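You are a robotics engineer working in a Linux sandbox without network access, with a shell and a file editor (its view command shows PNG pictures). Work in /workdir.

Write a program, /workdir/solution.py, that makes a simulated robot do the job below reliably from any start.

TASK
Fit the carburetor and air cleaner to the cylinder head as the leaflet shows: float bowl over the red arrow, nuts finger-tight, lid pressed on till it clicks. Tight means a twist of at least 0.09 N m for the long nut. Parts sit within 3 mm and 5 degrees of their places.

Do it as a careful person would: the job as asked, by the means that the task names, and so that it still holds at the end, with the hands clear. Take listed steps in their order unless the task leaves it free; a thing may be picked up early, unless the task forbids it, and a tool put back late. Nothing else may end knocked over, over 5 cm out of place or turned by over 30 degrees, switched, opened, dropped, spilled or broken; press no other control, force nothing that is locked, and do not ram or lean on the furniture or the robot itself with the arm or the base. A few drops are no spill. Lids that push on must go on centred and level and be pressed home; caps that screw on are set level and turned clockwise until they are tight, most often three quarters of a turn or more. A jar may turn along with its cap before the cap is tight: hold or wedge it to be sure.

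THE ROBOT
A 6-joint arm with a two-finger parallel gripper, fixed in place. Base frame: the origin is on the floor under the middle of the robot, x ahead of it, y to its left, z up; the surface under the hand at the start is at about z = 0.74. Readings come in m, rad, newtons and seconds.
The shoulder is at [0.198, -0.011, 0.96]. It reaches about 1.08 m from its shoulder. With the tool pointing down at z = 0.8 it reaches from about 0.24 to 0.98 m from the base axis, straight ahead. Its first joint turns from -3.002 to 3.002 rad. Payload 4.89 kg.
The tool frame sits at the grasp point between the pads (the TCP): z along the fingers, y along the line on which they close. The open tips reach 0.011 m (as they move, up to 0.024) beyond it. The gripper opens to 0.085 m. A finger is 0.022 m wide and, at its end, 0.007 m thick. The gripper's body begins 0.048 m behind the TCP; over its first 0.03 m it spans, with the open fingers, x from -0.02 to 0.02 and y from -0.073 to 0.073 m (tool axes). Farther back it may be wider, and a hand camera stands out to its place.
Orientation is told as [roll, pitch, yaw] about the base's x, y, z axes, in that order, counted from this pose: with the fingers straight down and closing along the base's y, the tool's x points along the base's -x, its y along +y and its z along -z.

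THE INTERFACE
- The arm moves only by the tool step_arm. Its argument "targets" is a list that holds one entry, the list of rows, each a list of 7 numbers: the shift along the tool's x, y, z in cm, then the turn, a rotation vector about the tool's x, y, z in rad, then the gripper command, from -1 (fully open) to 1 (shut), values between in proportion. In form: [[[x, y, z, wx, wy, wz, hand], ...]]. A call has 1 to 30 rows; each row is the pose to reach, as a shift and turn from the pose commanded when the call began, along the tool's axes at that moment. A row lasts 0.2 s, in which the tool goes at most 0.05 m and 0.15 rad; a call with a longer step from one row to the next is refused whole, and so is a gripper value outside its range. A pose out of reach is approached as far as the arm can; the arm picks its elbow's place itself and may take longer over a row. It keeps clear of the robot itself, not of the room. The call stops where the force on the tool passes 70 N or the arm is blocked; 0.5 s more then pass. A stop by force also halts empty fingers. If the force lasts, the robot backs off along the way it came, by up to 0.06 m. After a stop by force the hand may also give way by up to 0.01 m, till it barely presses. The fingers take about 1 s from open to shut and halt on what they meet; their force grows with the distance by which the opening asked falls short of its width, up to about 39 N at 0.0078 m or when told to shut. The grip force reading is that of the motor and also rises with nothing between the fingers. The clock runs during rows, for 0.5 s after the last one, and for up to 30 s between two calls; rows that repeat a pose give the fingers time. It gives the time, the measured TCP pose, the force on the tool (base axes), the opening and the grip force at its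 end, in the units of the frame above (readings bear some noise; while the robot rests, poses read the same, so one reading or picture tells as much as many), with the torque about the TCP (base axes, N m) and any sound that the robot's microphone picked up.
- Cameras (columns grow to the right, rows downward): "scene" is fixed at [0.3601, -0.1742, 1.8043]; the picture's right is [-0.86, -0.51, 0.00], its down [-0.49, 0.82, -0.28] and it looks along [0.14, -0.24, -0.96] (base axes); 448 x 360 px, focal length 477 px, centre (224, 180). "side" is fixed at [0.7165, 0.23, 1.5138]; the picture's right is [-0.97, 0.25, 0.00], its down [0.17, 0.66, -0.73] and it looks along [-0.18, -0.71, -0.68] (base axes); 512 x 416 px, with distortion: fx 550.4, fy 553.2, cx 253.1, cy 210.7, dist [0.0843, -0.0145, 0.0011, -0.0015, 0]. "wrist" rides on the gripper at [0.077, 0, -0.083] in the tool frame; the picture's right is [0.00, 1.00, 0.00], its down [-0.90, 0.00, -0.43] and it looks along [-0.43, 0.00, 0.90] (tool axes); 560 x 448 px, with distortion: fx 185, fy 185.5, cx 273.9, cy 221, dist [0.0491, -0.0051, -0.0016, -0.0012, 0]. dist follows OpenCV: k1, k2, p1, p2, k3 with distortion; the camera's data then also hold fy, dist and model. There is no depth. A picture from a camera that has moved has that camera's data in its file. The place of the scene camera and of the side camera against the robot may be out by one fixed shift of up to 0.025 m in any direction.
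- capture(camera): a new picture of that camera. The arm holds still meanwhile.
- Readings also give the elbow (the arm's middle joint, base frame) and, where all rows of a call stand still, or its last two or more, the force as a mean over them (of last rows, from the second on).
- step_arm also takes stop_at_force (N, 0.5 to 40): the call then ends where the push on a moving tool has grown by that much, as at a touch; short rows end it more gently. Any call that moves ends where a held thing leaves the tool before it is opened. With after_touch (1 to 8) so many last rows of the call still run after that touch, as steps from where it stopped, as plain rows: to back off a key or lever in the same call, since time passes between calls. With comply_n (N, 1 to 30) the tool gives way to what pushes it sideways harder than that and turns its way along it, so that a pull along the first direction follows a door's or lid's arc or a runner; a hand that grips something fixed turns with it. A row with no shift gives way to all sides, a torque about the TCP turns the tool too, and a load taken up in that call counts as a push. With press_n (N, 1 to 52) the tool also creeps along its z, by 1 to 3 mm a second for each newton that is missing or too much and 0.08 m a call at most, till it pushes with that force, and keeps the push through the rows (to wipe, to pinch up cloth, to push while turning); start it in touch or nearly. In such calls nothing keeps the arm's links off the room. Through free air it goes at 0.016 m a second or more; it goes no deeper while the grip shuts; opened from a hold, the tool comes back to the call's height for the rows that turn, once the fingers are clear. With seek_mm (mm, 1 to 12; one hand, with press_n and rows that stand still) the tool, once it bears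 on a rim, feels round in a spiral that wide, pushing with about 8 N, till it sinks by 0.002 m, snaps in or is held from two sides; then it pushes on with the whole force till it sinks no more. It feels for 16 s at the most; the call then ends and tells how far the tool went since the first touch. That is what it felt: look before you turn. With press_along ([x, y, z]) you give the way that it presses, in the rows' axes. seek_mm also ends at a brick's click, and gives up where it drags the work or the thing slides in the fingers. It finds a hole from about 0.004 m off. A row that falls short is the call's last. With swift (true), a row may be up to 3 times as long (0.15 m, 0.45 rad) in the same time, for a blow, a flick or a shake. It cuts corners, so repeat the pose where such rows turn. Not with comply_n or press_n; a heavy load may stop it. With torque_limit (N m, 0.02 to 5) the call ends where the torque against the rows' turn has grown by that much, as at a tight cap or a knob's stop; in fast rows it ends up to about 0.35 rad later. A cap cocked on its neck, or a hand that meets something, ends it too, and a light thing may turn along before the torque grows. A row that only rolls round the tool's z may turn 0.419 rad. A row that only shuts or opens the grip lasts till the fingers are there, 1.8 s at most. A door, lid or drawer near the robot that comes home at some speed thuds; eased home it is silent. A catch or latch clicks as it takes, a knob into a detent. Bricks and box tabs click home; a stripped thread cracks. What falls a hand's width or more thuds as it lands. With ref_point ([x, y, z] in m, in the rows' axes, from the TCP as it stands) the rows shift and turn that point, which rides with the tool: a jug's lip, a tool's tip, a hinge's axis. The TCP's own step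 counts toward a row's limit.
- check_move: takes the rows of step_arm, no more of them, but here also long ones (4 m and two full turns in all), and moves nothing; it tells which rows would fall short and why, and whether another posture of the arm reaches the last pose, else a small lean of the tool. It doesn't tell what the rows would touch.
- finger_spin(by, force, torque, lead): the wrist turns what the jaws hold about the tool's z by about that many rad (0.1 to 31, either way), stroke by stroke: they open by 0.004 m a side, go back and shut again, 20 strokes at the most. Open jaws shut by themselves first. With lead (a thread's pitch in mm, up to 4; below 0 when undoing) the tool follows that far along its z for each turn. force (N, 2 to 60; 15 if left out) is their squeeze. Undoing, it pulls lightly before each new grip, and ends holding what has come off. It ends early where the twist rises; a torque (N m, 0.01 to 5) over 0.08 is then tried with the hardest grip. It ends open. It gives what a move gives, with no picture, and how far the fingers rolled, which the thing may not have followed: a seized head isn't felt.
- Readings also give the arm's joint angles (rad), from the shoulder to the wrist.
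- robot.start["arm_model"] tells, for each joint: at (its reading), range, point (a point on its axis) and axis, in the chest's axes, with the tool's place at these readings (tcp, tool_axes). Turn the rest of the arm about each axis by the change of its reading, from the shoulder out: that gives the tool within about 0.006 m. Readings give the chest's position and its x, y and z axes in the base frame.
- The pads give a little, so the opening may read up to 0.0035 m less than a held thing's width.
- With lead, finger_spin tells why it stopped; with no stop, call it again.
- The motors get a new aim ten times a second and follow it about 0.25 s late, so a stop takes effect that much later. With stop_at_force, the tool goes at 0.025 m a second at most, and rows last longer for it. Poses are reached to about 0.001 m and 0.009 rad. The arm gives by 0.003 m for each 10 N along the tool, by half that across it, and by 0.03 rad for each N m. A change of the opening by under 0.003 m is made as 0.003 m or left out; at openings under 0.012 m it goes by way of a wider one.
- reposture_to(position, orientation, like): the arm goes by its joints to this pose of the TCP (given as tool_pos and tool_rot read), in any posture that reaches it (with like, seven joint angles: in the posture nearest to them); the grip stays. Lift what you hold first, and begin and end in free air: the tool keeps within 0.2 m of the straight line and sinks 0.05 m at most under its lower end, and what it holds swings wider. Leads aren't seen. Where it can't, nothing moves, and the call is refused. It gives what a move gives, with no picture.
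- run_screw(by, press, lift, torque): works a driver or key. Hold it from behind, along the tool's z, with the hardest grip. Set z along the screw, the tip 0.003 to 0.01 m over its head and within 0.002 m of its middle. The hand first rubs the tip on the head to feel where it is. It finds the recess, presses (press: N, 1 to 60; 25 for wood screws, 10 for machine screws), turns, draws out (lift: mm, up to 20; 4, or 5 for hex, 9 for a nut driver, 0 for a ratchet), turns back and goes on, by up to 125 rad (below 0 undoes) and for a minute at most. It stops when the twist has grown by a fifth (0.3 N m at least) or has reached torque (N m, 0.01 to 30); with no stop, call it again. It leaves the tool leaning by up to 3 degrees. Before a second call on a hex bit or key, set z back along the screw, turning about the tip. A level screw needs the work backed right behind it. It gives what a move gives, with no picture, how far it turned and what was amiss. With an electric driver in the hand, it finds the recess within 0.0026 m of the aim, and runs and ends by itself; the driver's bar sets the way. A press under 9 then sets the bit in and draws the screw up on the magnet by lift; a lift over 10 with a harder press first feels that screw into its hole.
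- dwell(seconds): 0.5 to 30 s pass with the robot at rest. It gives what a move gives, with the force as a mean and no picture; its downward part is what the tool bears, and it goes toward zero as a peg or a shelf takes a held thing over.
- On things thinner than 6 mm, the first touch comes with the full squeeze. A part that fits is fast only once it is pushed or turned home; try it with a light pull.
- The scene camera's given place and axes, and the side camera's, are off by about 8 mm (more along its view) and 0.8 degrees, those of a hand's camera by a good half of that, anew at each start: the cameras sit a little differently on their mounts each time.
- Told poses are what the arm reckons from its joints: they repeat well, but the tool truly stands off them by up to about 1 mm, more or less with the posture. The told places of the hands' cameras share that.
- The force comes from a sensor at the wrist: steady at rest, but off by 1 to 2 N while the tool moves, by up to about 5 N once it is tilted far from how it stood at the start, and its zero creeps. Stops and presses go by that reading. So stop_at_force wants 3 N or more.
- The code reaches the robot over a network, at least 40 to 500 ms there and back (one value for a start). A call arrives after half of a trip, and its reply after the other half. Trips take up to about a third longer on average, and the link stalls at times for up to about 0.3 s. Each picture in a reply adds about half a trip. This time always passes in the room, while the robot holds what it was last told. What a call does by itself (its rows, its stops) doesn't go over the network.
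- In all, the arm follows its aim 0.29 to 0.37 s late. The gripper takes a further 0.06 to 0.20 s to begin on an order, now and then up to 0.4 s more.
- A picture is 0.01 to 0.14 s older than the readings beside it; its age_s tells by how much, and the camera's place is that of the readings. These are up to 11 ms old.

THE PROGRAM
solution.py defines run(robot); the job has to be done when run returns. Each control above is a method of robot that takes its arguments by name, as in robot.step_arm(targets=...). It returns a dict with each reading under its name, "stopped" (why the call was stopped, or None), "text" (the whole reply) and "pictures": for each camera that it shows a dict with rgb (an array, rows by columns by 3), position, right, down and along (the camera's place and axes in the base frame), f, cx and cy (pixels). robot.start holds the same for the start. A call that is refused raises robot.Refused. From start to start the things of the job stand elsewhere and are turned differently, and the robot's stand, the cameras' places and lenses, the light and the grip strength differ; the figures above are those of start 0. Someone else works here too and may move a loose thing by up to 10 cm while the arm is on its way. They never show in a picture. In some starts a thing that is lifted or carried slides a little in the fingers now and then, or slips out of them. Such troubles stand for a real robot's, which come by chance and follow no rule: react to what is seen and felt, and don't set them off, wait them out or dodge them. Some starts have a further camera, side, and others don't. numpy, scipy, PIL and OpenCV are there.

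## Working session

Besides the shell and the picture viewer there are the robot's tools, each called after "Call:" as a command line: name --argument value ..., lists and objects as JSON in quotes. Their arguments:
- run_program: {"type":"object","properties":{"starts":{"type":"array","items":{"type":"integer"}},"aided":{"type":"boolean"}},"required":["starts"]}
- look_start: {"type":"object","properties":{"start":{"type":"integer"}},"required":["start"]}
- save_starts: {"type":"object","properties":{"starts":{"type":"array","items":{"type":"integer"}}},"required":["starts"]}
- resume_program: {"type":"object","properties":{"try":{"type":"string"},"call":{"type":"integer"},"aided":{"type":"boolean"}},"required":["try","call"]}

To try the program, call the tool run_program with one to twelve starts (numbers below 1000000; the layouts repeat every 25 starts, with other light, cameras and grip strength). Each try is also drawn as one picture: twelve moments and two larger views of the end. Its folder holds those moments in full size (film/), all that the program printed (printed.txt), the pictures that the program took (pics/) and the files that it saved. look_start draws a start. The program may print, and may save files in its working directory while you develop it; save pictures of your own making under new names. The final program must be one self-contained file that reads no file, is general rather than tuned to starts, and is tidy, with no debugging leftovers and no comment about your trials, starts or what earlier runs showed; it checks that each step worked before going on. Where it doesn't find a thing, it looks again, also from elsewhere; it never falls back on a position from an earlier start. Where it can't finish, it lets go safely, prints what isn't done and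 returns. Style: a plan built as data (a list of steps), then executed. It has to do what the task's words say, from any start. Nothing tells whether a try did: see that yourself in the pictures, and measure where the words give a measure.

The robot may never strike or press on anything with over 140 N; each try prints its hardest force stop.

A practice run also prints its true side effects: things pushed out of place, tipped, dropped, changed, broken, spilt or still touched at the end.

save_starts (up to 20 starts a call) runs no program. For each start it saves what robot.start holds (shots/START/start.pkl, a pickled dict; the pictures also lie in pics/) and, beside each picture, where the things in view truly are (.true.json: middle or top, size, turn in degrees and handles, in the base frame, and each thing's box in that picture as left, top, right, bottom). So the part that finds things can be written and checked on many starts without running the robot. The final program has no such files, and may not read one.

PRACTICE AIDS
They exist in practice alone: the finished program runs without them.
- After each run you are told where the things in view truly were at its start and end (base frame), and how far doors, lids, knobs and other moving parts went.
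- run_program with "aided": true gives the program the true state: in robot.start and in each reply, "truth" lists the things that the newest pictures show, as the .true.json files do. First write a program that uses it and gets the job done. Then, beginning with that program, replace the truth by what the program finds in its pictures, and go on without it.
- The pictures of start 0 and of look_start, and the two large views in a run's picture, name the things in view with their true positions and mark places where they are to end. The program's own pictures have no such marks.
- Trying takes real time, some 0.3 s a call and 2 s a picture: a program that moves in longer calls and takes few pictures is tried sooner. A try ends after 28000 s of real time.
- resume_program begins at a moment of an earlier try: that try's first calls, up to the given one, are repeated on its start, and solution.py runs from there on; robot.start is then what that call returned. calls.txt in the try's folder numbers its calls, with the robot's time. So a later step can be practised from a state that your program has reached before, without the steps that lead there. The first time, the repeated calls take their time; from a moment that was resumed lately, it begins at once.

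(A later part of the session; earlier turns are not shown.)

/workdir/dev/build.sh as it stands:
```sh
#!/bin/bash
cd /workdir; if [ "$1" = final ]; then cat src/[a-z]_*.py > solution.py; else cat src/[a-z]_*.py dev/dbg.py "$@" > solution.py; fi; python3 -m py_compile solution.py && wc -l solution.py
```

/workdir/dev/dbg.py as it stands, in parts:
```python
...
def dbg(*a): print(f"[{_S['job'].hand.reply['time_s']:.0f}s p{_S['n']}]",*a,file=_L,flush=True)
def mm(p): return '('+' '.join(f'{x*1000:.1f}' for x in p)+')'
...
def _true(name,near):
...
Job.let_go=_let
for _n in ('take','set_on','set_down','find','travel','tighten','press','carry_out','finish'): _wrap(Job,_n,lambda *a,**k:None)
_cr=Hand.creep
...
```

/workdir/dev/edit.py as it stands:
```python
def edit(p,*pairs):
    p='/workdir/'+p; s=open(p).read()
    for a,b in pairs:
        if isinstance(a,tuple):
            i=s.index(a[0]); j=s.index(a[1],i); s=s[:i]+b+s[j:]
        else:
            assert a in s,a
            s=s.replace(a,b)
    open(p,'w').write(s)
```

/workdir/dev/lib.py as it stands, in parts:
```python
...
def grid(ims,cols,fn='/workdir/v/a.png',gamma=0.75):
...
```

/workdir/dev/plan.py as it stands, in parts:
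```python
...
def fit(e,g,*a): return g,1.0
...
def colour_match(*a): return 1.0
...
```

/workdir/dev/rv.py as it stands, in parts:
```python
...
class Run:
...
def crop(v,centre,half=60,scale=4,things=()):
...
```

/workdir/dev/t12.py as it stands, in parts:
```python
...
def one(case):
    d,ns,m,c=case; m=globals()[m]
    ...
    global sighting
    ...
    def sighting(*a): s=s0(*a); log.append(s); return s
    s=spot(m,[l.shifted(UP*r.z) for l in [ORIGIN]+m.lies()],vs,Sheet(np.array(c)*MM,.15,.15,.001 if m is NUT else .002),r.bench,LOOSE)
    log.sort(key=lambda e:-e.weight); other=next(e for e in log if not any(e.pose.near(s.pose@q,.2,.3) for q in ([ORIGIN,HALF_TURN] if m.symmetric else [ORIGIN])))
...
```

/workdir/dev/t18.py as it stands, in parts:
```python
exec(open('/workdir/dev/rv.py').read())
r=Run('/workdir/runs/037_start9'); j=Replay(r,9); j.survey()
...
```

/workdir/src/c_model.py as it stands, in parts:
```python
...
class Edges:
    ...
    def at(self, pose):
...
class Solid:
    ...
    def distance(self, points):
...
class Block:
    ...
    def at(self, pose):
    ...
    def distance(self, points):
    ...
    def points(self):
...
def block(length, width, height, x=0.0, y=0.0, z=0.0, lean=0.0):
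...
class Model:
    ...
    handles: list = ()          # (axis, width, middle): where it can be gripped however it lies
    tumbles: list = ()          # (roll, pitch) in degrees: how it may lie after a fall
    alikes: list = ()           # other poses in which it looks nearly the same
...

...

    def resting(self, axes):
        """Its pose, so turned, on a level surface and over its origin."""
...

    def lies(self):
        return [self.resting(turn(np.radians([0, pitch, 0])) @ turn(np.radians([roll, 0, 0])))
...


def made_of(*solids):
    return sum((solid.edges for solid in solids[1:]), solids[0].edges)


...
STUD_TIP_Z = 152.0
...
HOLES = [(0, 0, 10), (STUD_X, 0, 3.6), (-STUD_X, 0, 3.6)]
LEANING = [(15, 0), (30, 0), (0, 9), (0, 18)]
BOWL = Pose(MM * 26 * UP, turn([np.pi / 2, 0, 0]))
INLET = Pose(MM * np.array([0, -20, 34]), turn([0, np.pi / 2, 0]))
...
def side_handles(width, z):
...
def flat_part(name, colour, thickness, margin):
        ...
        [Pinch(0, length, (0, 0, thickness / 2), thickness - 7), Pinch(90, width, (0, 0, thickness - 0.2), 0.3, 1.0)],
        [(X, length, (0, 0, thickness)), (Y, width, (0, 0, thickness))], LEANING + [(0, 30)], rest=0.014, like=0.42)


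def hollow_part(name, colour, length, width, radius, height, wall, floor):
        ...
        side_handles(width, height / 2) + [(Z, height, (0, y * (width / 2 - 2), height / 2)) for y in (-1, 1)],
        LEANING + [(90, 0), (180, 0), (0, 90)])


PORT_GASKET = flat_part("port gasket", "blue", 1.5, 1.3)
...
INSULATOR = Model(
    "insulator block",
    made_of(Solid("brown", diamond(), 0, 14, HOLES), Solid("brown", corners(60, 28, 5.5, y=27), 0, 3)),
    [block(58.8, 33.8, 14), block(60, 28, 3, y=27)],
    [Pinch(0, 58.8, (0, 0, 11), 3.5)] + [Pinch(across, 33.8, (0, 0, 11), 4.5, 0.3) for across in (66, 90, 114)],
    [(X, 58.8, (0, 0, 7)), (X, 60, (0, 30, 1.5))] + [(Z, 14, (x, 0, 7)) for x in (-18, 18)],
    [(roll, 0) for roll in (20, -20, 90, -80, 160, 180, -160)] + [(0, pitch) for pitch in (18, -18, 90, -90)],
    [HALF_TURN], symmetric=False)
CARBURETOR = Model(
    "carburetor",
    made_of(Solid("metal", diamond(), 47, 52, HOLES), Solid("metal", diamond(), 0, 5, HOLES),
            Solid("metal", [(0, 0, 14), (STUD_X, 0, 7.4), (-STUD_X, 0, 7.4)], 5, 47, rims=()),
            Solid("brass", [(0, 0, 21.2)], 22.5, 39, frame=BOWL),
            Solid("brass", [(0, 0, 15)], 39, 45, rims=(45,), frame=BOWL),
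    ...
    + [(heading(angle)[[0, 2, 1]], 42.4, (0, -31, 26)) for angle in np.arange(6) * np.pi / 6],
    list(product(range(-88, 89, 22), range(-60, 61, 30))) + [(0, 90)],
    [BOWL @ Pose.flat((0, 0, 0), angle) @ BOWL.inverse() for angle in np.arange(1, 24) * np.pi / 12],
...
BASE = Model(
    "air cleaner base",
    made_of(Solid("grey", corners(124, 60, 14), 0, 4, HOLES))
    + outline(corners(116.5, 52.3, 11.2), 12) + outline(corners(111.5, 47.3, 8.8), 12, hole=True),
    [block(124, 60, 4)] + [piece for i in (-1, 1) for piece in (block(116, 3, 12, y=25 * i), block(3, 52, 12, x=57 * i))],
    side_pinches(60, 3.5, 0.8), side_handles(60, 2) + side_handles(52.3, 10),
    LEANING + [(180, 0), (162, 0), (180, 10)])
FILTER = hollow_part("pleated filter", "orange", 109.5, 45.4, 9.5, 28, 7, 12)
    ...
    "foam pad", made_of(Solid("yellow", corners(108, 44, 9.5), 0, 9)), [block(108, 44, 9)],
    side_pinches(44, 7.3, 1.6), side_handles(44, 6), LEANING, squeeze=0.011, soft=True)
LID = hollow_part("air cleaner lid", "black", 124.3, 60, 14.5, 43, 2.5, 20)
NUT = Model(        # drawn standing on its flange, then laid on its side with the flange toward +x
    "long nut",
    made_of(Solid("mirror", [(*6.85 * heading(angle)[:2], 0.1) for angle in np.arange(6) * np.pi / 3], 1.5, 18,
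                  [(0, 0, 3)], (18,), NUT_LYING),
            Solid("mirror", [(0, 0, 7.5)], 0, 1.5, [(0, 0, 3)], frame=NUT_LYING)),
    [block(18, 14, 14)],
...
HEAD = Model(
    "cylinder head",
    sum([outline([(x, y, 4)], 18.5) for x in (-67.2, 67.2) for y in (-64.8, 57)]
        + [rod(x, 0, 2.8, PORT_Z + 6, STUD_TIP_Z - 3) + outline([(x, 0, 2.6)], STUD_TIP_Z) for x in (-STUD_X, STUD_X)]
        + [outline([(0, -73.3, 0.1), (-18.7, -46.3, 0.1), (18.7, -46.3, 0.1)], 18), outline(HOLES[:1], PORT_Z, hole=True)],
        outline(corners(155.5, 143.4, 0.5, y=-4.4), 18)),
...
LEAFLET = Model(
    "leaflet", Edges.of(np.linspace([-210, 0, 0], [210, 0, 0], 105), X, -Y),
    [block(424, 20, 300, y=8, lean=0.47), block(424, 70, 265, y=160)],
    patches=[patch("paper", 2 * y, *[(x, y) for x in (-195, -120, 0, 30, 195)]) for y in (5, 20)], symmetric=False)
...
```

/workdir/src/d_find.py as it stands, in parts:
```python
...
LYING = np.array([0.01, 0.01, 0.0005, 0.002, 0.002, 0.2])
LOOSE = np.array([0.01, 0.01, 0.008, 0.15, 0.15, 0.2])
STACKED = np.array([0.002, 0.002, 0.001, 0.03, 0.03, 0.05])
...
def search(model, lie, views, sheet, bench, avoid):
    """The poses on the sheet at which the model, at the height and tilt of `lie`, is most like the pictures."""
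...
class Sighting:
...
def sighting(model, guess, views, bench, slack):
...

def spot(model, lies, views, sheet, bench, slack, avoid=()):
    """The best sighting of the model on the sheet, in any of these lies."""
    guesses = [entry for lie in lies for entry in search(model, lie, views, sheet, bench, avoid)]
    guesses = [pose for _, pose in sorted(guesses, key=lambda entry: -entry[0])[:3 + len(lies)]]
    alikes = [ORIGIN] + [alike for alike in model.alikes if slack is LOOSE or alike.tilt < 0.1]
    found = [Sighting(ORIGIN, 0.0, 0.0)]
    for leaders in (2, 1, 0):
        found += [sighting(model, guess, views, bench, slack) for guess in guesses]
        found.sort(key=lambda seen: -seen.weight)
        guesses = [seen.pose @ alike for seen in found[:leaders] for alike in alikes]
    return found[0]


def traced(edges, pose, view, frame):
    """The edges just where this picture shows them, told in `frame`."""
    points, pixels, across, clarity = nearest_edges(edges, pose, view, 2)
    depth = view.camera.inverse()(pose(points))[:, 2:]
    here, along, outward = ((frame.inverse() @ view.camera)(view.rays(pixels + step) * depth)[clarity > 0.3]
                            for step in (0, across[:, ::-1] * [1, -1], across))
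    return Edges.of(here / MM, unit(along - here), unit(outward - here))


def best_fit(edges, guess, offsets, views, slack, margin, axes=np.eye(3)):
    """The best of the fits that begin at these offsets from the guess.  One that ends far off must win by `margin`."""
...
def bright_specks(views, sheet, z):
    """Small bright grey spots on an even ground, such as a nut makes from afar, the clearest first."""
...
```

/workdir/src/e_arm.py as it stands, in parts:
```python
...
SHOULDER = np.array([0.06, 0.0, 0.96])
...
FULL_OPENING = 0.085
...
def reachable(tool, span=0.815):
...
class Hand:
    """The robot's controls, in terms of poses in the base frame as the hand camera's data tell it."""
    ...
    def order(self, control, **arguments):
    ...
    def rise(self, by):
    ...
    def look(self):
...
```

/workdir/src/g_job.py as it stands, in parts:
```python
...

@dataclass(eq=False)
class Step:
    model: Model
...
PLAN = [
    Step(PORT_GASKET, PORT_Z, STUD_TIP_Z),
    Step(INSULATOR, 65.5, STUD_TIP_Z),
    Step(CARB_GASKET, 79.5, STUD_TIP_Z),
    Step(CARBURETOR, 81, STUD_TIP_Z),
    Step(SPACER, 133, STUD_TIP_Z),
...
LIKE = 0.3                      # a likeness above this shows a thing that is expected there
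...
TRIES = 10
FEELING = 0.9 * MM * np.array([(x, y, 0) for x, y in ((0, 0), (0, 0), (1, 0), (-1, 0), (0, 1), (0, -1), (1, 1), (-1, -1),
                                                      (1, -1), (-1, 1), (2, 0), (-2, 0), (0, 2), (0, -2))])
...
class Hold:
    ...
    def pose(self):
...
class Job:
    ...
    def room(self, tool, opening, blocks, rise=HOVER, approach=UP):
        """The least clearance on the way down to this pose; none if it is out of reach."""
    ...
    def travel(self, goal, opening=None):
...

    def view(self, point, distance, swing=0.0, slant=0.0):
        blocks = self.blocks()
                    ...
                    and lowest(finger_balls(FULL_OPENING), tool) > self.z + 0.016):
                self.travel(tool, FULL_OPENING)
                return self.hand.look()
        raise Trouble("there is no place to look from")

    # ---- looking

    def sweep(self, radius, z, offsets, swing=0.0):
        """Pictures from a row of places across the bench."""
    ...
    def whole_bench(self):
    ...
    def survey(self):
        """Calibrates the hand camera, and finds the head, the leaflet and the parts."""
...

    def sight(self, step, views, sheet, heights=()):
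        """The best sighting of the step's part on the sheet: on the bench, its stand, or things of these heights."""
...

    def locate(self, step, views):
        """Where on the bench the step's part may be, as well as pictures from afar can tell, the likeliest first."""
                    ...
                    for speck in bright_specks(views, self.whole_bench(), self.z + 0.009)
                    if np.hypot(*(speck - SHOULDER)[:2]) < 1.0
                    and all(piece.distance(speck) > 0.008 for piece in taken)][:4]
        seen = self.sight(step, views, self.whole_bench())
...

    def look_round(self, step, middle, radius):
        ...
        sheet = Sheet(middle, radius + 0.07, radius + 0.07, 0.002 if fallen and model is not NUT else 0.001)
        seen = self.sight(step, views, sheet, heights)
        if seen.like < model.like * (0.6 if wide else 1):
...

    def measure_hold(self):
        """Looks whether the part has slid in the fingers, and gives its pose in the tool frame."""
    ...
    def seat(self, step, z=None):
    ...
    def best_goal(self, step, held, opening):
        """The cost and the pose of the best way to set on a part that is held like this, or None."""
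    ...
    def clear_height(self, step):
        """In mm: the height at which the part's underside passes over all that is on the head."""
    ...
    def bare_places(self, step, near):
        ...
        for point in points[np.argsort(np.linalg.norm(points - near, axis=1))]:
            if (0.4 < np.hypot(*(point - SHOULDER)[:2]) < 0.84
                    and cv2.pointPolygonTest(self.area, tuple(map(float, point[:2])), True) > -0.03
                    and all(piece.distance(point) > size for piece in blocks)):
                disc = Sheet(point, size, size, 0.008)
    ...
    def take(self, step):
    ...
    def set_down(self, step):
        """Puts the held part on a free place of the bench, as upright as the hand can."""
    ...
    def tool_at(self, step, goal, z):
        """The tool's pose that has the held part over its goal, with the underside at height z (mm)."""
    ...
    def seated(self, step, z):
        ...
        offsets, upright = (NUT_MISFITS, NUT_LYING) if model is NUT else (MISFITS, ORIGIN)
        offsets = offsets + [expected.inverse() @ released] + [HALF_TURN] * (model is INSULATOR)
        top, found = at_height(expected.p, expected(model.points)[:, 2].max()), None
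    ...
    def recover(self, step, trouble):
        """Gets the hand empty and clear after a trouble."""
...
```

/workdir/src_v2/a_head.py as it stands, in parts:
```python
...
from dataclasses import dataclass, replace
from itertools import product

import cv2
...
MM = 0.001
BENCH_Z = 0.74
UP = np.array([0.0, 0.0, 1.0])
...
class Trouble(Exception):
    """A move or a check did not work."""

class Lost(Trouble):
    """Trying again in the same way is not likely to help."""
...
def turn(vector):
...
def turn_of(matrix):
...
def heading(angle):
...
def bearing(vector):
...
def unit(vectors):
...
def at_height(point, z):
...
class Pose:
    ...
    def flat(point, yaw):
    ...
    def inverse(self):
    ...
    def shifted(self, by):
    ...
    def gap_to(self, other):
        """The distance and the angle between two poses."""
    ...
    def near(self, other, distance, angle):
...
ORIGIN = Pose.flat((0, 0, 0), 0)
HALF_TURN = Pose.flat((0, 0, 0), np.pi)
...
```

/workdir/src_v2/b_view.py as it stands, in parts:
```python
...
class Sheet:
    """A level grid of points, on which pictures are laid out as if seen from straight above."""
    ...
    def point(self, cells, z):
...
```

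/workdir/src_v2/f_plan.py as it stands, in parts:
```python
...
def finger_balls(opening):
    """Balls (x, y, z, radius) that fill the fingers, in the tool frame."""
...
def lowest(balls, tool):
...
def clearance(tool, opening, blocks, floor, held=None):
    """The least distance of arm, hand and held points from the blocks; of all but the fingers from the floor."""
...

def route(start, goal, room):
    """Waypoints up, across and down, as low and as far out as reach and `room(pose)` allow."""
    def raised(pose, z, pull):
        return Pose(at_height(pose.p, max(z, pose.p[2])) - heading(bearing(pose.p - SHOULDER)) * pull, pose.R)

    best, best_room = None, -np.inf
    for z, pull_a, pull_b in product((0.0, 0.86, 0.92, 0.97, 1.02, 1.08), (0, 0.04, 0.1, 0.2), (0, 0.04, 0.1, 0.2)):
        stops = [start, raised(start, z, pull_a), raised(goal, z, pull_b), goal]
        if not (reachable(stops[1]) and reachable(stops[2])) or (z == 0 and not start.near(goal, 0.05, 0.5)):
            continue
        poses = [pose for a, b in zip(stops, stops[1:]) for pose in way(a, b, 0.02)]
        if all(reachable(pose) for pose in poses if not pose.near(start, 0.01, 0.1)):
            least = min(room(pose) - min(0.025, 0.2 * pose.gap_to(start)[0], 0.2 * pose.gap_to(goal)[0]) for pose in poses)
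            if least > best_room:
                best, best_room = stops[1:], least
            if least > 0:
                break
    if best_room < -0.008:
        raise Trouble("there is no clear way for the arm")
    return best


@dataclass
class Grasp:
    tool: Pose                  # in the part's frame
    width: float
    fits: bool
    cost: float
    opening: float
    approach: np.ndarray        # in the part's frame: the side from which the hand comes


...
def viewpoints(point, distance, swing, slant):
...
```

```bash
cd /workdir && cat > /tmp/ed3.py <<'E'
import sys; sys.path.insert(0,'/workdir/dev')
from edit import edit
edit('src/a_head.py',('from itertools import product\n','from functools import cache\nfrom itertools import product\n'))
edit('src/c_model.py',
 ('    tumbles: list = ()          # (roll, pitch) in degrees: how it may lie after a fall','    tumbles: list = ()          # (roll, pitch) in degrees: how else it may lie after a fall'),
 (('    def lies(self)','def made_of'),'''    def lies(self, props=()):
        """How it may lie after a fall: on one of its sides, or propped up at these angles."""
        sides = [turn(np.radians([0, pitch, 0])) @ turn(np.radians([roll, 0, 0])) for roll, pitch in ((0, 0), *self.tumbles)]
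        ways = [heading(angle) for angle in np.arange(4 if self.symmetric else 8) * np.pi / 4]
        propped = [turn(way * angle) @ side for side in sides if abs(side[2, 2]) > 0.999 for angle in props for way in ways]
        return [self.resting(axes) for axes in sides + propped]


'''),
 ('LEANING = [(15, 0), (30, 0), (0, 9), (0, 18)]\n',''),
 (', LEANING + [(0, 30)], rest=0.014',', rest=0.014'),
 ('LEANING + [(90, 0), (180, 0), (0, 90)]','[(90, 0), (180, 0), (0, 90)]'),
 ('[(roll, 0) for roll in (20, -20, 90, -80, 160, 180, -160)] + [(0, pitch) for pitch in (18, -18, 90, -90)]','[(90, 0), (-80, 0), (160, 0), (180, 0), (-160, 0), (0, 90), (0, -90)]'),
 ('list(product(range(-88, 89, 22), range(-60, 61, 30))) + [(0, 90)]','[(roll, pitch) for roll, pitch in product(range(-88, 89, 22), range(-60, 61, 30)) if roll or pitch] + [(0, 90)]'),
 ('''side_handles(52.3, 10),
    LEANING + [(180, 0), (162, 0), (180, 10)])''','''side_handles(52.3, 10), [(180, 0), (80, 0)])'''),
 ('side_handles(44, 6), LEANING, squeeze','side_handles(44, 6), [(90, 0)], squeeze'),
 ('block(424, 70, 265, y=160)]','block(424, 70, 265, y=160), block(424, 600, 10, y=300)]'))
edit('src/d_find.py',
 (('def spot(','def traced('),'''def spot(model, lies, views, sheet, bench, slack, avoid=()):
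    """The best sighting of the model on the sheet, in about one of these lies."""
    guesses = [entry for lie in lies for entry in search(model, lie, views, sheet, bench, avoid)]
    guesses = [pose for _, pose in sorted(guesses, key=lambda entry: -entry[0])[:min(3 + len(lies), 40)]]
    floors = np.array([lie(model.corners)[:, 2].min() for lie in lies])
    alikes = [ORIGIN] + [alike for alike in model.alikes if slack is LOOSE or alike.tilt < 0.1]
    if slack is LOOSE:
        middle = ORIGIN.shifted(model.centre)
        alikes += [middle @ Pose(0.005 * way[:3], turn(0.14 * way[3:])) @ middle.inverse()
                   for way in (*np.eye(6)[2:5], *-np.eye(6)[2:5])]
    found = [Sighting(ORIGIN, 0.0, 0.0)]
    for leaders in (3, 1, 0):
        for guess in guesses:
            seen = sighting(model, guess, views, bench, slack)
            afloat = np.abs(floors - seen.pose(model.corners)[:, 2].min()).min()
            trust = np.interp(afloat, [0.002, 0.008], [1, 0.75])
            found.append(Sighting(seen.pose, trust * seen.like, trust * seen.weight))
        found.sort(key=lambda seen: -seen.weight)
        guesses = [seen.pose @ alike for seen in found[:leaders] for alike in alikes]
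    return found[0]


'''))
edit('src/e_arm.py',
 (('def route(','@dataclass\nclass Grasp'),'''def route(start, goal, room):
    """Waypoints up, across and down: the shortest such way that reach and `room(pose)` allow."""
    def raised(pose, z, pull):
        return Pose(at_height(pose.p, max(z, pose.p[2])) - heading(bearing(pose.p - SHOULDER)) * pull, pose.R)

    def stops(z, pull_out, pull_in):
        return [start, raised(start, z, pull_out), raised(goal, z, pull_in), goal]

    def spare(a, b):
        """The least room on a leg, beyond a margin that shrinks toward the ends of the route."""
        return min(room(pose) - min(0.025, 0.2 * pose.gap_to(start)[0], 0.2 * pose.gap_to(goal)[0])
                   if reachable(pose) or pose.near(start, 0.01, 0.1) else -1.0 for pose in way(a, b, 0.02))

    way_out = cache(lambda z, pull: spare(start, raised(start, z, pull)))
    way_in = cache(lambda z, pull: spare(raised(goal, z, pull), goal))
    heights, pulls = [0.0] * start.near(goal, 0.05, 0.5) + [0.86, 0.89, 0.92, 0.97, 1.02, 1.08], (0, 0.04, 0.1, 0.2)
    options = sorted(product(heights, pulls, pulls),
                     key=lambda option: np.linalg.norm(np.diff([stop.p for stop in stops(*option)], axis=0), axis=1).sum())
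    best, best_room = None, -0.008
    for z, pull_out, pull_in in options:
        if best_room <= 0 and min(way_out(z, pull_out), way_in(z, pull_in)) > best_room:
            _, out, back, _ = stops(z, pull_out, pull_in)
            least = min(way_out(z, pull_out), way_in(z, pull_in), spare(out, back))
            if least > best_room:
                best, best_room = [out, back, goal], least
    if best is None:
        raise NoWay("there is no clear way for the arm")
    return best


'''))
edit('src/a_head.py',('''class Lost(Trouble):''','''class NoWay(Trouble):
    """A move was not begun, for want of room."""


class Lost(Trouble):'''))
edit('src/g_job.py',
 (('    def view(self','    # ---- looking'),'''    def among_parts(self, point, margin=0.0):
        """Whether the point is over that part of the bench where nothing but the job's things stood."""
        return cv2.pointPolygonTest(self.area, tuple(map(float, point[:2])), True) > -margin

    def view(self, point, distance, swing=0.0, slant=0.0):
        blocks = self.blocks()
        for tool in viewpoints(point, distance, swing, slant):
            if (reachable(tool, 0.805) and clearance(tool, FULL_OPENING, blocks, self.z) > 0.012
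                    and lowest(finger_balls(FULL_OPENING), tool) > self.z + (0.016 if self.among_parts(tool.p) else 0.055)):
                with suppress(NoWay):
                    self.travel(tool, FULL_OPENING)
                    return self.hand.look()
        raise Trouble("there is no place to look from")

'''),
 ('''                self.travel(tool, FULL_OPENING)
                views.append(self.hand.look())
        return views''','''                with suppress(NoWay):
                    self.travel(tool, FULL_OPENING)
                    views.append(self.hand.look())
        return views'''),
 ('''            if (0.4 < np.hypot(*(point - SHOULDER)[:2]) < 0.84
                    and cv2.pointPolygonTest(self.area, tuple(map(float, point[:2])), True) > -0.03
''','''            if (0.4 < np.hypot(*(point - SHOULDER)[:2]) < 0.84 and self.among_parts(point, 0.03)
'''),
 (('    def sight(self','    def locate(self'),'''    def sight(self, step, views, sheet, heights=(), props=(0.4,)):
        """The best sighting of the step's part on the sheet: on the bench, its stand, or things of these heights."""
        model = step.model
        if step in self.fallen:
            lies = [lie.shifted(UP * self.z) for lie in model.lies(props)]
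            lies += [lie.shifted(UP * z) for lie in model.lies(props[1::2]) for z in heights if abs(lie.R[2, 2]) > 0.87]
            slack, avoid = LOOSE, [] if heights else self.fixed
        else:
            lies, slack, avoid = [ORIGIN.shifted(UP * self.z)], LYING, self.fixed[:len(HEAD.bulk)]
        lies += [ORIGIN.shifted(UP * (self.z + model.rest))] * bool(model.rest)
        return spot(model, lies, views, sheet, self.bench, slack, avoid)

'''),
 ('''                    if np.hypot(*(speck - SHOULDER)[:2]) < 1.0
''','''                    if np.hypot(*(speck - SHOULDER)[:2]) < 1.05 and np.linalg.norm(speck - self.head.p) < 0.68
'''),
 ('seen = self.sight(step, views, sheet, heights)','seen = self.sight(step, views, sheet, heights, (0.4,) if wide else (0.22, 0.45, 0.7))'))
E
python3 /tmp/ed3.py && grep -n "avoid" src/*.py | head -20
```

```text
Traceback (most recent call last):
  File "/tmp/ed3.py", line 48, in <module>
    edit('src/e_arm.py',
    ~~~~^^^^^^^^^^^^^^^^
  File "/workdir/dev/edit.py", line 5, in edit
    i=s.index(a[0]); j=s.index(a[1],i); s=s[:i]+b+s[j:]
ValueError: substring not found
```

```bash
cd /workdir && python3 - <<'E'
s=open('/tmp/ed3.py').read()
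i=s.index("edit('src/a_head.py',('from itertools"); j=s.index("edit('src/e_arm.py'")
s=s[:i]+s[j:].replace("edit('src/e_arm.py'","edit('src/f_plan.py'")
s=s.replace("slack, avoid = LOOSE, [] if heights else self.fixed","slack, avoid = LOOSE, self.leaflet").replace("return spot(model, lies, views, sheet, self.bench, slack, avoid)","return spot(model, lies, views, sheet, self.bench, slack, self.blocks(step) if model is NUT else avoid)")
s+='''
edit('src/g_job.py',("""        self.fixed = []         # blocks of what stays in place
""","""        self.fixed = []         # blocks of what stays in place
        self.leaflet = []       # those of them that are the leaflet
"""),
("""                self.fixed += [piece.at(pose) for piece in LEAFLET.bulk]
""","""                self.leaflet += [piece.at(pose) for piece in LEAFLET.bulk]
        self.fixed += self.leaflet
"""))
'''
open('/tmp/ed3b.py','w').write(s)
E
python3 /tmp/ed3b.py && dev/build.sh && python3 - <<'E'
import sys; sys.path.insert(0,'/workdir/dev')
from edit import edit
edit('dev/t12.py',("[l.shifted(UP*r.z) for l in [ORIGIN]+m.lies()],vs,Sheet(np.array(c)*MM,.15,.15,","[l.shifted(UP*r.z) for l in m.lies((.22,.45,.7))],vs,Sheet(np.array(c)*MM,.09,.09,"),
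("CASES=(","CASES=(('037_start7',(70,71,72),BASE,(518,-376,774)),('037_start7',(79,80,81),BASE,(518,-376,774)),('033_start7',(36,37,39),PORT_GASKET,(683,-396,880)),"),
("l.shifted(UP*r.z) for l in m.lies((.22,.45,.7))]","l.shifted(UP*r.z) for l in m.lies((.22,.45,.7))]+[l.shifted(UP*(r.z+z*MM)) for l in m.lies((.45,)) for z in range(152,64,-13) if c[2]>850]"))
E
export OMP_NUM_THREADS=1 OPENBLAS_NUM_THREADS=1; time python3 dev/t12.py "slice(0,15)"
```

```text
1828 solution.py
air cleaner base 21s col 0.82 | 9.0 0.26 [-39.  27.   0.] low -1.4 | 8.1 0.27 [151.  27.  -0.] low 0.6
air cleaner base 21s col 0.74 | 7.4 0.22 [-40.  27.  -0.] low -3.4 | 7.1 0.21 [ 30.  27. -91.] low 0.7
port gasket 10s col 0.73 | 9.7 0.38 [-3. 27. 41.] low 126.0 | 5.7 0.22 [19. 18. 40.] low 126.4
carburetor 60s col 0.64 | 16.7 0.37 [-55. -24.   3.] low -0.2 | 15.4 0.35 [-123.   25. -174.] low -0.2
insulator block 28s col 0.38 | 15.3 0.44 [180.  -1.  47.] low -0.7 | 14.4 0.44 [  13.   -0. -133.] low -3.8
insulator block 27s col 0.72 | 18.2 0.55 [   2.    0. -142.] low -2.9 | 18.4 0.53 [-171.    4.   37.] low -4.6
pleated filter 17s col 0.61 | 18.5 0.64 [-180.    0.  150.] low -0.2 | 13.8 0.62 [  0.   0. 150.] low -0.2
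air cleaner lid 20s col 0.49 | 14.5 0.49 [180.  -0.  -2.] low -0.5 | 8.7 0.38 [ -0.  -0. 178.] low -0.8
long nut 12s col 0.96 | 15.2 0.68 [ 176.   88. -105.] low 0.1 | 14.9 0.67 [171.  87.  70.] low -0.0
air cleaner base 19s col 0.98 | 24.6 0.67 [  0.   0. 152.] low -0.6 | 17.4 0.68 [-179.    1.  152.] low -0.5
long nut 12s col 0.99 | 17.1 0.77 [-26.   3.  31.] low -1.2 | 16.8 0.75 [35.  2. 34.] low -0.9
air cleaner base 21s col 0.98 | 26.7 0.73 [  13.    5. -106.] low -1.0 | 21.9 0.60 [  -5.    3. -107.] low 6.3
air cleaner lid 21s col 0.97 | 23.4 0.74 [90. -1. 91.] low -1.1 | 13.0 0.42 [-165.    0.  -89.] low 0.3
long nut 13s col 0.90 | 15.1 0.68 [ -2.   3. -87.] low -0.7 | 12.8 0.58 [-1. 10. 93.] low -1.6
long nut 12s col 0.93 | 10.9 0.49 [ -18.   -2. -130.] low 0.1 | 10.6 0.47 [  41.   -3. -127.] low 0.5
real	2m39.749s
user	5m13.654s
sys	0m0.263s
```

View /workdir/v/a.png

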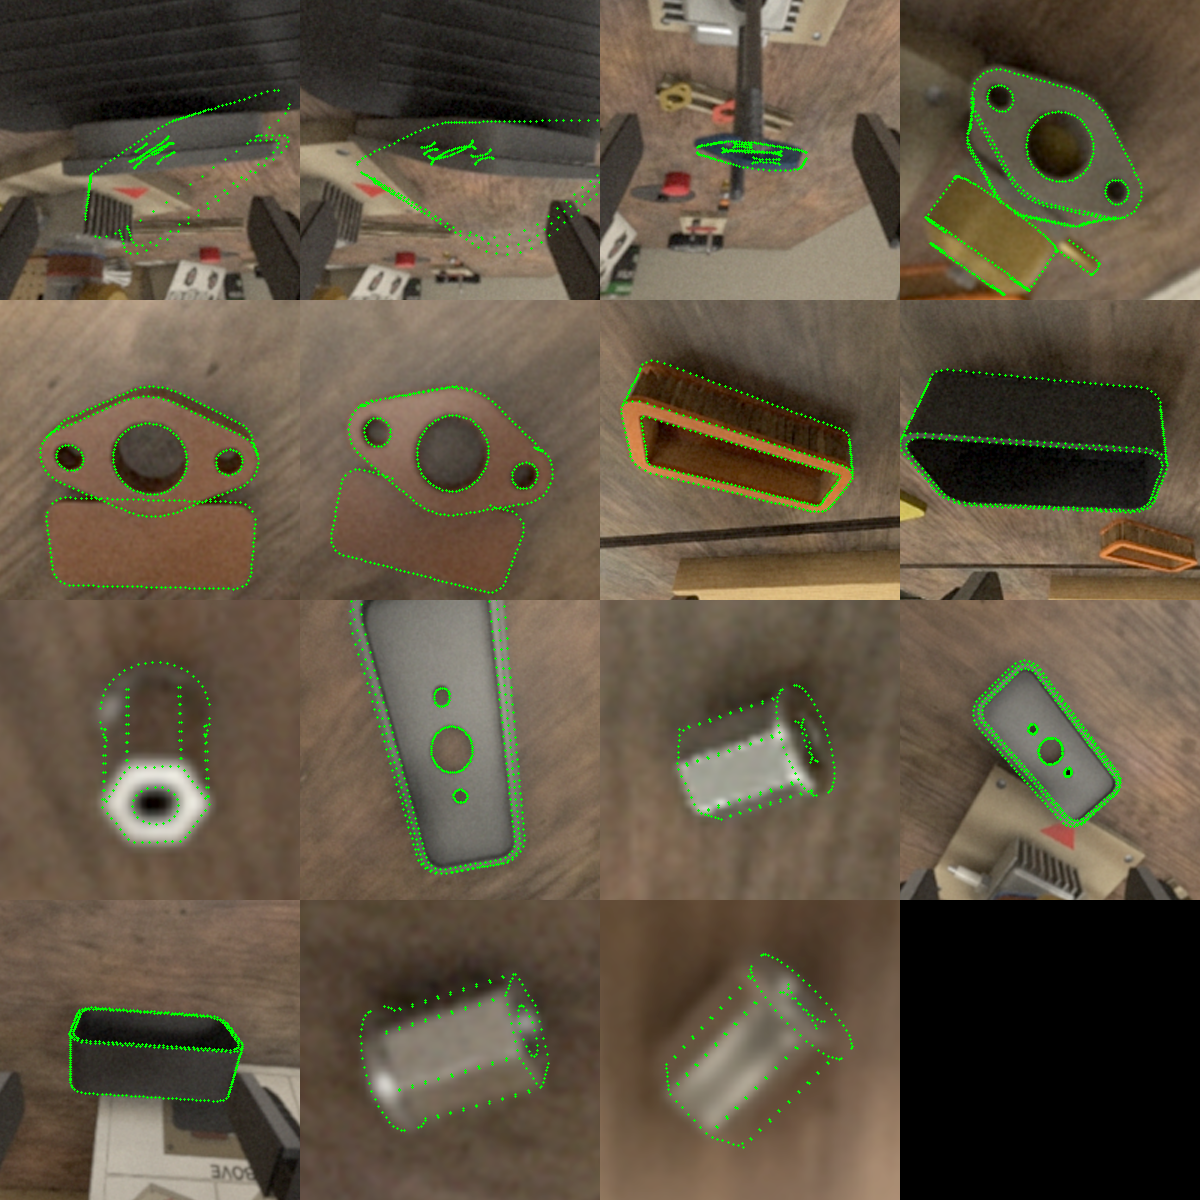

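```bash
cd /workdir && export OMP_NUM_THREADS=1 OPENBLAS_NUM_THREADS=1 && cat > dev/t19.py <<'E'
exec(open('/workdir/dev/rv.py').read())
r=Run('/workdir/runs/037_start7'); m=BASE; ims=[]
for ns in ((67,68,69),(70,71,72)):
  vs=[r.view(k) for k in ns]; res=[]
  for roll,pitch,yaw in product((165,172,180,188,195),(24,28,-28),(0,)):
    R=Rotation.from_euler('xyz',np.radians([roll,pitch,yaw])).as_matrix(); g=Pose(np.array([.518,-.376,.774])-R@[0,0,.006],R)
    res.append(sighting(m,g,vs,r.bench,LOOSE))
  res.sort(key=lambda s:-s.weight)
  for s in res[:2]: print(f'{s.weight:.1f} {s.like:.2f}',np.degrees(Rotation.from_matrix(s.pose.R).as_euler('xyz')).round(),s.pose.p,colour_match(m,s.pose,vs,r.bench),s.pose(m.corners)[:,2].min())
  ims+=[crop(v,res[0].pose(m.centre),100 if ns[0]>69 else 66,2 if ns[0]>69 else 3,[(m,res[0].pose,(0,255,0))]) for v in vs]
grid(ims,3,gamma=.55)
E
python3 dev/t19.py
```

```text
19.5 0.74 [170.  28.  -0.] [ 0.5209 -0.3756  0.7798] 0.992931312727095 0.7443918377083721
19.4 0.74 [170.  28.  -0.] [ 0.5209 -0.3756  0.7799] 0.9929043206551638 0.7444263338659189
14.5 0.48 [170.  28.  -0.] [ 0.5206 -0.3756  0.7797] 0.8694524675275188 0.7446430872385312
13.5 0.45 [169.  28.  -0.] [ 0.5207 -0.3757  0.7795] 0.8729140048586993 0.7440828302459874
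```

View /workdir/v/a.png

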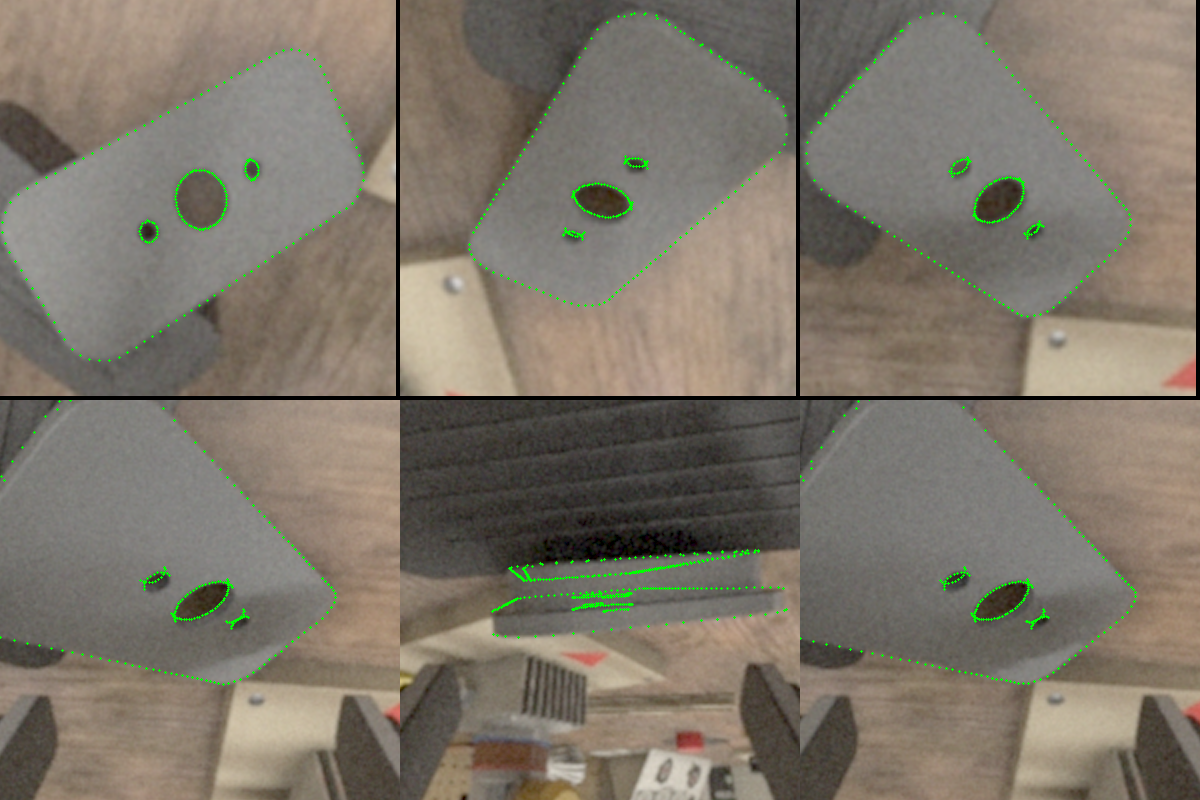

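```bash
cd /workdir && cat > /tmp/ed4.py <<'E'
import sys; sys.path.insert(0,'/workdir/dev')
from edit import edit
edit('src/d_find.py',
 ('''    guesses = [entry for lie in lies for entry in search(model, lie, views, sheet, bench, avoid)]
''','''    steep = [view for view in views if unit(view.camera.p - at_height(sheet.frame.p, BENCH_Z))[2] > 0.65]
    steep = steep if slack is LOOSE and len(steep) > 1 and len(views) < 7 else views
    guesses = [entry for lie in lies for entry in search(model, lie, steep, sheet, bench, avoid)]
'''))
edit('dev/t12.py',(('CASES=(','def one'),'''CASES=(('037_start7',(67,68,69,70,71,72),BASE,(518,-376,774)),('033_start7',(35,36,37,38,39),PORT_GASKET,(683,-396,880)),('030_start2',(28,29,30,31,32),CARBURETOR,(709,214,779)),('030_start4',(18,19,20,21,22),INSULATOR,(730,404,747)),('030_start2',(18,19,20,21,22),INSULATOR,(729,518,747)),('030_start4',(43,44,45,46,47),FILTER,(871,-347,754)),('030_start4',(53,54,55,56,57),LID,(792,-165,761)),('030_start2',(52,53,54,55,56),NUT,(627,-275,749)))
'''),
 ("    h=24 if","    txt+=' TRUE '+str([(t['centre'],t['yaw'],t['tilt'],t['foot_top_z']) for t in r.D['pics'][ns[1]-1][3] if t['name']==m.name][:1])\n    h=24 if"))
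E
python3 /tmp/ed4.py; export OMP_NUM_THREADS=1 OPENBLAS_NUM_THREADS=1; time python3 dev/t12.py "slice(0,15)"
```

```text
air cleaner base 26s col 0.95 | 21.3 0.53 [170.  28.  -0.] low 4.4 | 12.5 0.24 [-27.  20.   4.] low 7.3 TRUE [([0.518, -0.376, 0.774], 180.0, 151, [0.735, 0.813])]
port gasket 13s col 0.61 | 8.5 0.25 [-4. 27. 49.] low 126.0 | 6.7 0.20 [19. 18. 37.] low 125.7 TRUE [([0.683, -0.396, 0.88], 39.0, 31, [0.863, 0.896])]
carburetor 78s col 0.65 | 21.3 0.37 [-55. -24.   4.] low 0.0 | 20.4 0.36 [-123.   25. -174.] low -0.0 TRUE [([0.709, 0.214, 0.779], 4.0, 59, [0.724, 0.834])]
insulator block 36s col 0.52 | 23.6 0.53 [180.  -0.  47.] low -1.0 | 22.4 0.52 [  -0.    0. -133.] low -1.2 TRUE [([0.73, 0.404, 0.747], 47.0, 180, [0.74, 0.754])]
insulator block 35s col 0.76 | 23.1 0.54 [   2.   -0. -142.] low -2.3 | 21.4 0.48 [-172.    4.   37.] low -4.6 TRUE [([0.729, 0.518, 0.747], -143.0, 0, [0.74, 0.754])]
pleated filter 21s col 0.62 | 25.6 0.68 [-180.    0.  150.] low -0.2 | 19.1 0.65 [  0.   0. 150.] low -0.2 TRUE []
air cleaner lid 26s col 0.68 | 23.4 0.60 [-180.    0.  178.] low -0.4 | 16.9 0.55 [ -0.   0. 177.] low -0.6 TRUE []
long nut 18s col 0.97 | 19.7 0.68 [ 166.   87. -115.] low 0.1 | 19.7 0.68 [-169.   87.   89.] low 0.1 TRUE [([0.752, -0.185, 0.747], 27.0, 93, [0.739, 0.754])]
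real	2m11.812s
user	4m11.432s
sys	0m0.188s
```

```bash
cd /workdir && cat > /tmp/ed5.py <<'E'
import sys; sys.path.insert(0,'/workdir/dev')
from edit import edit
edit('src/d_find.py',
 ('''    steep = [view for view in views if unit(view.camera.p - at_height(sheet.frame.p, BENCH_Z))[2] > 0.65]
    steep = steep if slack is LOOSE and len(steep) > 1 and len(views) < 7 else views
    guesses = [entry for lie in lies for entry in search(model, lie, steep, sheet, bench, avoid)]
''','''    guesses = [entry for lie in lies for entry in search(model, lie, views, sheet, bench, avoid)]
'''),
 ('''slack, avoid=()):
    """The best sighting of the model on the sheet, in about one of these lies."""''','''slack, avoid=(), slanted=()):
    """The best sighting of the model on the sheet, in about one of these lies.  Slanted views only help to judge."""'''),
 ('seen = sighting(model, guess, views, bench, slack)\n            afloat','seen = sighting(model, guess, [*views, *slanted], bench, slack)\n            afloat'))
edit('src/c_model.py',
 ('    [HALF_TURN], symmetric=False)','    [HALF_TURN, Pose(MM * 14 * UP, turn(Y * np.pi))], symmetric=False)'))
edit('src/g_job.py',
 (('    def sight(self','    def measure_hold(self'),'''    def sight(self, step, views, sheet, heights=(), props=(0.4,), slanted=()):
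        """The best sighting of the step's part on the sheet: on the bench, its stand, or things of these heights."""
        model = step.model
        if step in self.fallen:
            lies = [lie.shifted(UP * self.z) for lie in model.lies(props)]
            lies += [lie.shifted(UP * z) for lie in model.lies(props[1::2]) for z in heights if abs(lie.R[2, 2]) > 0.87]
            slack, avoid = LOOSE, self.leaflet
        else:
            lies, slack, avoid = [ORIGIN.shifted(UP * self.z)], LYING, self.fixed[:len(HEAD.bulk)]
        lies += [ORIGIN.shifted(UP * (self.z + model.rest))] * bool(model.rest)
        return spot(model, lies, views, sheet, self.bench, slack, self.blocks(step) if model is NUT else avoid, slanted)

    def locate(self, step, views):
        """Where on the bench the step's part may be, as well as pictures from afar can tell, the likeliest first."""
        if step.model is NUT:
            taken = self.blocks(step)
            return [Pose.flat(at_height(speck, self.z), 0)
                    for speck in bright_specks(views, self.whole_bench(), self.z + 0.009)
                    if np.hypot(*(speck - SHOULDER)[:2]) < 1.05 and np.linalg.norm(speck - self.head.p) < 0.68
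                    and all(piece.distance(speck) > 0.008 for piece in taken)][:4]
        seen = self.sight(step, views, self.whole_bench())
        return [seen.pose] if seen.like > LIKE / 2 else []

    def look_at(self, step):
        """Looks closely at a part that should lie right side up where it was seen, and notes its pose."""
        model, middle = step.model, at_height(self.places[step](step.model.centre), self.z)
        stands = NUT_STANDS if model is NUT else [(0.15, 1.3)] * (not model.symmetric) + [(0.15, 0)]
        seen = self.sight(step, [self.view(middle, *stand) for stand in stands], Sheet(middle, 0.09, 0.09, 0.001))
        if seen.like > model.like:
            self.places[step] = seen.pose
        return seen.like > model.like

    def supports(self, step, point, radius):
        """The heights of what the step's part may have come to lie on, within this radius of a point."""
        tops = [piece.points()[:, 2].max() for piece in self.blocks(step)
                if piece.half[:2].min() > 0.012 and piece.distance(at_height(point, piece.pose.p[2])) < radius]
        if np.hypot(*(point - self.head.p)[:2]) < 0.04:         # it may hang on the studs
            tops += [self.seat(step, z).p[2] for z in np.arange(STUD_TIP_Z, step.seat, -13)]
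        return {round(z / 0.003) * 0.003 for z in tops if z < self.z + 0.2}

    def look_round(self, step):
        """Looks for the step's part round where it was noted, however it may lie, and notes its pose."""
        model, small = step.model, step.model is NUT
        middle, pitch = self.places[step](model.centre), 0.001 if small else 0.002
        over_head = np.hypot(*(middle - self.head.p)[:2]) < 0.04
        point = at_height(middle, self.seat(step).p[2] if over_head else self.z)
        wide = [self.view(point, 0.17 if small else 0.23, swing) for swing in (-1.3, 1.3, 0)]
        seen = self.sight(step, wide, Sheet(middle, 0.17, 0.17, pitch), self.supports(step, middle, 0.1))
        if seen.like < 0.6 * model.like:
            return False
        self.places[step], middle = seen.pose, seen.pose(model.centre)
        close = [self.view(middle, *stand) for stand in (NUT_STANDS if small else FALLEN_STANDS)]
        views, slanted = (close, []) if small else (wide + close[2:], close[:2])
        heights = self.supports(step, middle, 0.02)
        seen = self.sight(step, views, Sheet(middle, 0.08, 0.08, pitch), heights, (0.22, 0.45, 0.7), slanted)
        if seen.like < model.like:
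            return False
        pose = seen.pose
        if (abs(pose.R[2, 0]) < 0.25) if small else (pose.tilt < 0.08):
            z = min({self.z, self.z + model.rest, *heights}, key=lambda z: abs(z - pose(model.corners)[:, 2].min()))
            level = Pose.flat(at_height(pose(model.centre), z), pose.yaw) @ model.resting(np.eye(3))
            pose = fit(model.edges, level, views, LYING if z == self.z else RAISED)[0]
        self.places[step] = pose
        return True

    def find(self, step):
        """Looks where the part was last seen, then round about, then all over the bench."""
        if step in self.places:
            with suppress(Trouble):
                if step not in self.fallen and self.look_at(step):
                    return
            self.fallen.add(step)
            with suppress(Trouble):
                if self.look_round(step):
                    return
        self.fallen.add(step)
        for radius, z, swing in ((0.72, 0.98, 0.0), (0.5, 0.98, 0.0), (0.62, 1.04, 1.2)):
            for self.places[step] in self.locate(step, self.sweep(radius, z, np.arange(-0.54, 0.55, 0.18), swing)):
                with suppress(Trouble):
                    if self.look_round(step):
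                        return
        raise Lost("it was not found")

'''),
 ('''FEELING = 0.9''','''NUT_STANDS = [(0.09, -1.5, 0.4), (0.09, 1.5, 0.4), (0.09, 0, 0.4)]        # views: distance, swing, slant
FALLEN_STANDS = [(0.14, -1.3, 0.4), (0.14, 1.3, 0.4), (0.14, 0, 0)]
FEELING = 0.9'''),
 ("+ [HALF_TURN] * (model is INSULATOR)","+ list(() if model is NUT else model.alikes)"))
edit('src/d_find.py',('LOOSE = np.array','RAISED = np.array([0.01, 0.01, 0.002, 0.01, 0.01, 0.2])\nLOOSE = np.array'))
edit('dev/t12.py',("vs,Sheet(np.array(c)*MM,.09,.09,.001 if m is NUT else .002),r.bench,LOOSE)","vs[:3],Sheet(np.array(c)*MM,.08,.08,.001 if m is NUT else .002),r.bench,LOOSE,(),vs[3:])"))
edit('dev/dbg.py',("'carry_out','finish')","'carry_out','finish','look_round','look_at')"),
 ("""return '' if not t else f"TRUE {mm(np.array(t['centre']))} yaw {t['yaw']:.0f} tilt {t['tilt']}\"""","""return '' if not t else f"TRUE ({' '.join(f'{x*1000:.0f}' for x in t['centre'])}) y{t['yaw']:.0f} t{t['tilt']}\""""))
E
python3 /tmp/ed5.py && cat > dev/e15.py <<'E'

# ---- experiment: drop each part on its way to the head, and get it back
_fo=Hand.follow
def _follow(h,poses,**o):
    if _S.get('drop') is None or not h.carrying: return _fo(h,poses,**o)
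    run=np.cumsum(np.linalg.norm(np.diff([h.aim.p]+[p.p for p in poses],axis=0),axis=1))
    if run[-1]<_S['drop']: _S['drop']-=run[-1]; return _fo(h,poses,**o)
    k=int(np.argmax(run>=_S['drop'])); _S['drop']=None; poses=(poses+poses[-1:]*3)[:k+3]
    steps=[h.aim.inverse()@p for p in poses]
    h.order('step_arm',targets=[[[*map(float,100*s.p),*map(float,turn_of(s.R)),float(max(-1,1-2*(h.asked+(.02 if i>=k else 0))/FULL_OPENING))] for i,s in enumerate(steps)]])
    raise Trouble('DROPPED')
Hand.follow=_follow
def _get(j,step):
    losses=0
    for n in range(TRIES):
        try:
            j.take(step)
            if j.hold.grasp.fits: return n+1
            j.set_down(step)
        except Trouble as t:
            j.recover(step,t); losses+=isinstance(t,Lost)
            if losses>0: break
    return 0
def _exp(j):
    j.survey(); h=j.hand; rng=np.random.default_rng(int(abs(j.head.p[0]*1e5))); j.on_stack=lambda s:False
    for step in [PLAN[i] for i in ORDER]:
        nm=step.model.name; dbg('=====',nm)
        try:
            if not _get(j,step): print(nm,'NOT TAKEN'); continue
            goal=j.tool_at(step,j.best_goal(step,j.hold.pose,j.hold.grasp.opening)[1],j.clear_height(step))
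            _S['drop']=rng.uniform(.25,1.0)*np.linalg.norm(goal.p-h.pose.p)
            try: j.travel(goal); _S['drop']=1e-9; h.rise(.002)
            except Trouble as t: j.recover(step,t)
            t0=_t.time(); n=_get(j,step); t=_true(nm,h.pose.p)
            txt=f"{nm} {'OK' if n else 'FAILED'} {n} {_t.time()-t0:.0f}s"+(f" tilt {t['tilt']} vs {np.degrees((h.pose@j.hold.pose).tilt):.0f}" if n and t else '')
            print(txt); dbg('RESULT',txt)
            if n: j.set_down(step)
        except Trouble as t: print(nm,'trouble',t); j.recover(step,t)
Job.run=_exp
_rc2=Job.recover
def _quiet(j,s,t):
    import io,contextlib
    with contextlib.redirect_stdout(io.StringIO()): _rc2(j,s,t)
Job.recover=_quiet
ORDER=(1,3,5,8,10,9,6,4,0)
E
dev/build.sh dev/e15.py && export OMP_NUM_THREADS=1 OPENBLAS_NUM_THREADS=1 && python3 dev/plan.py "range(25)" "[0]" | grep '!!' | cut -c1-200
```

```text
1884 solution.py
```

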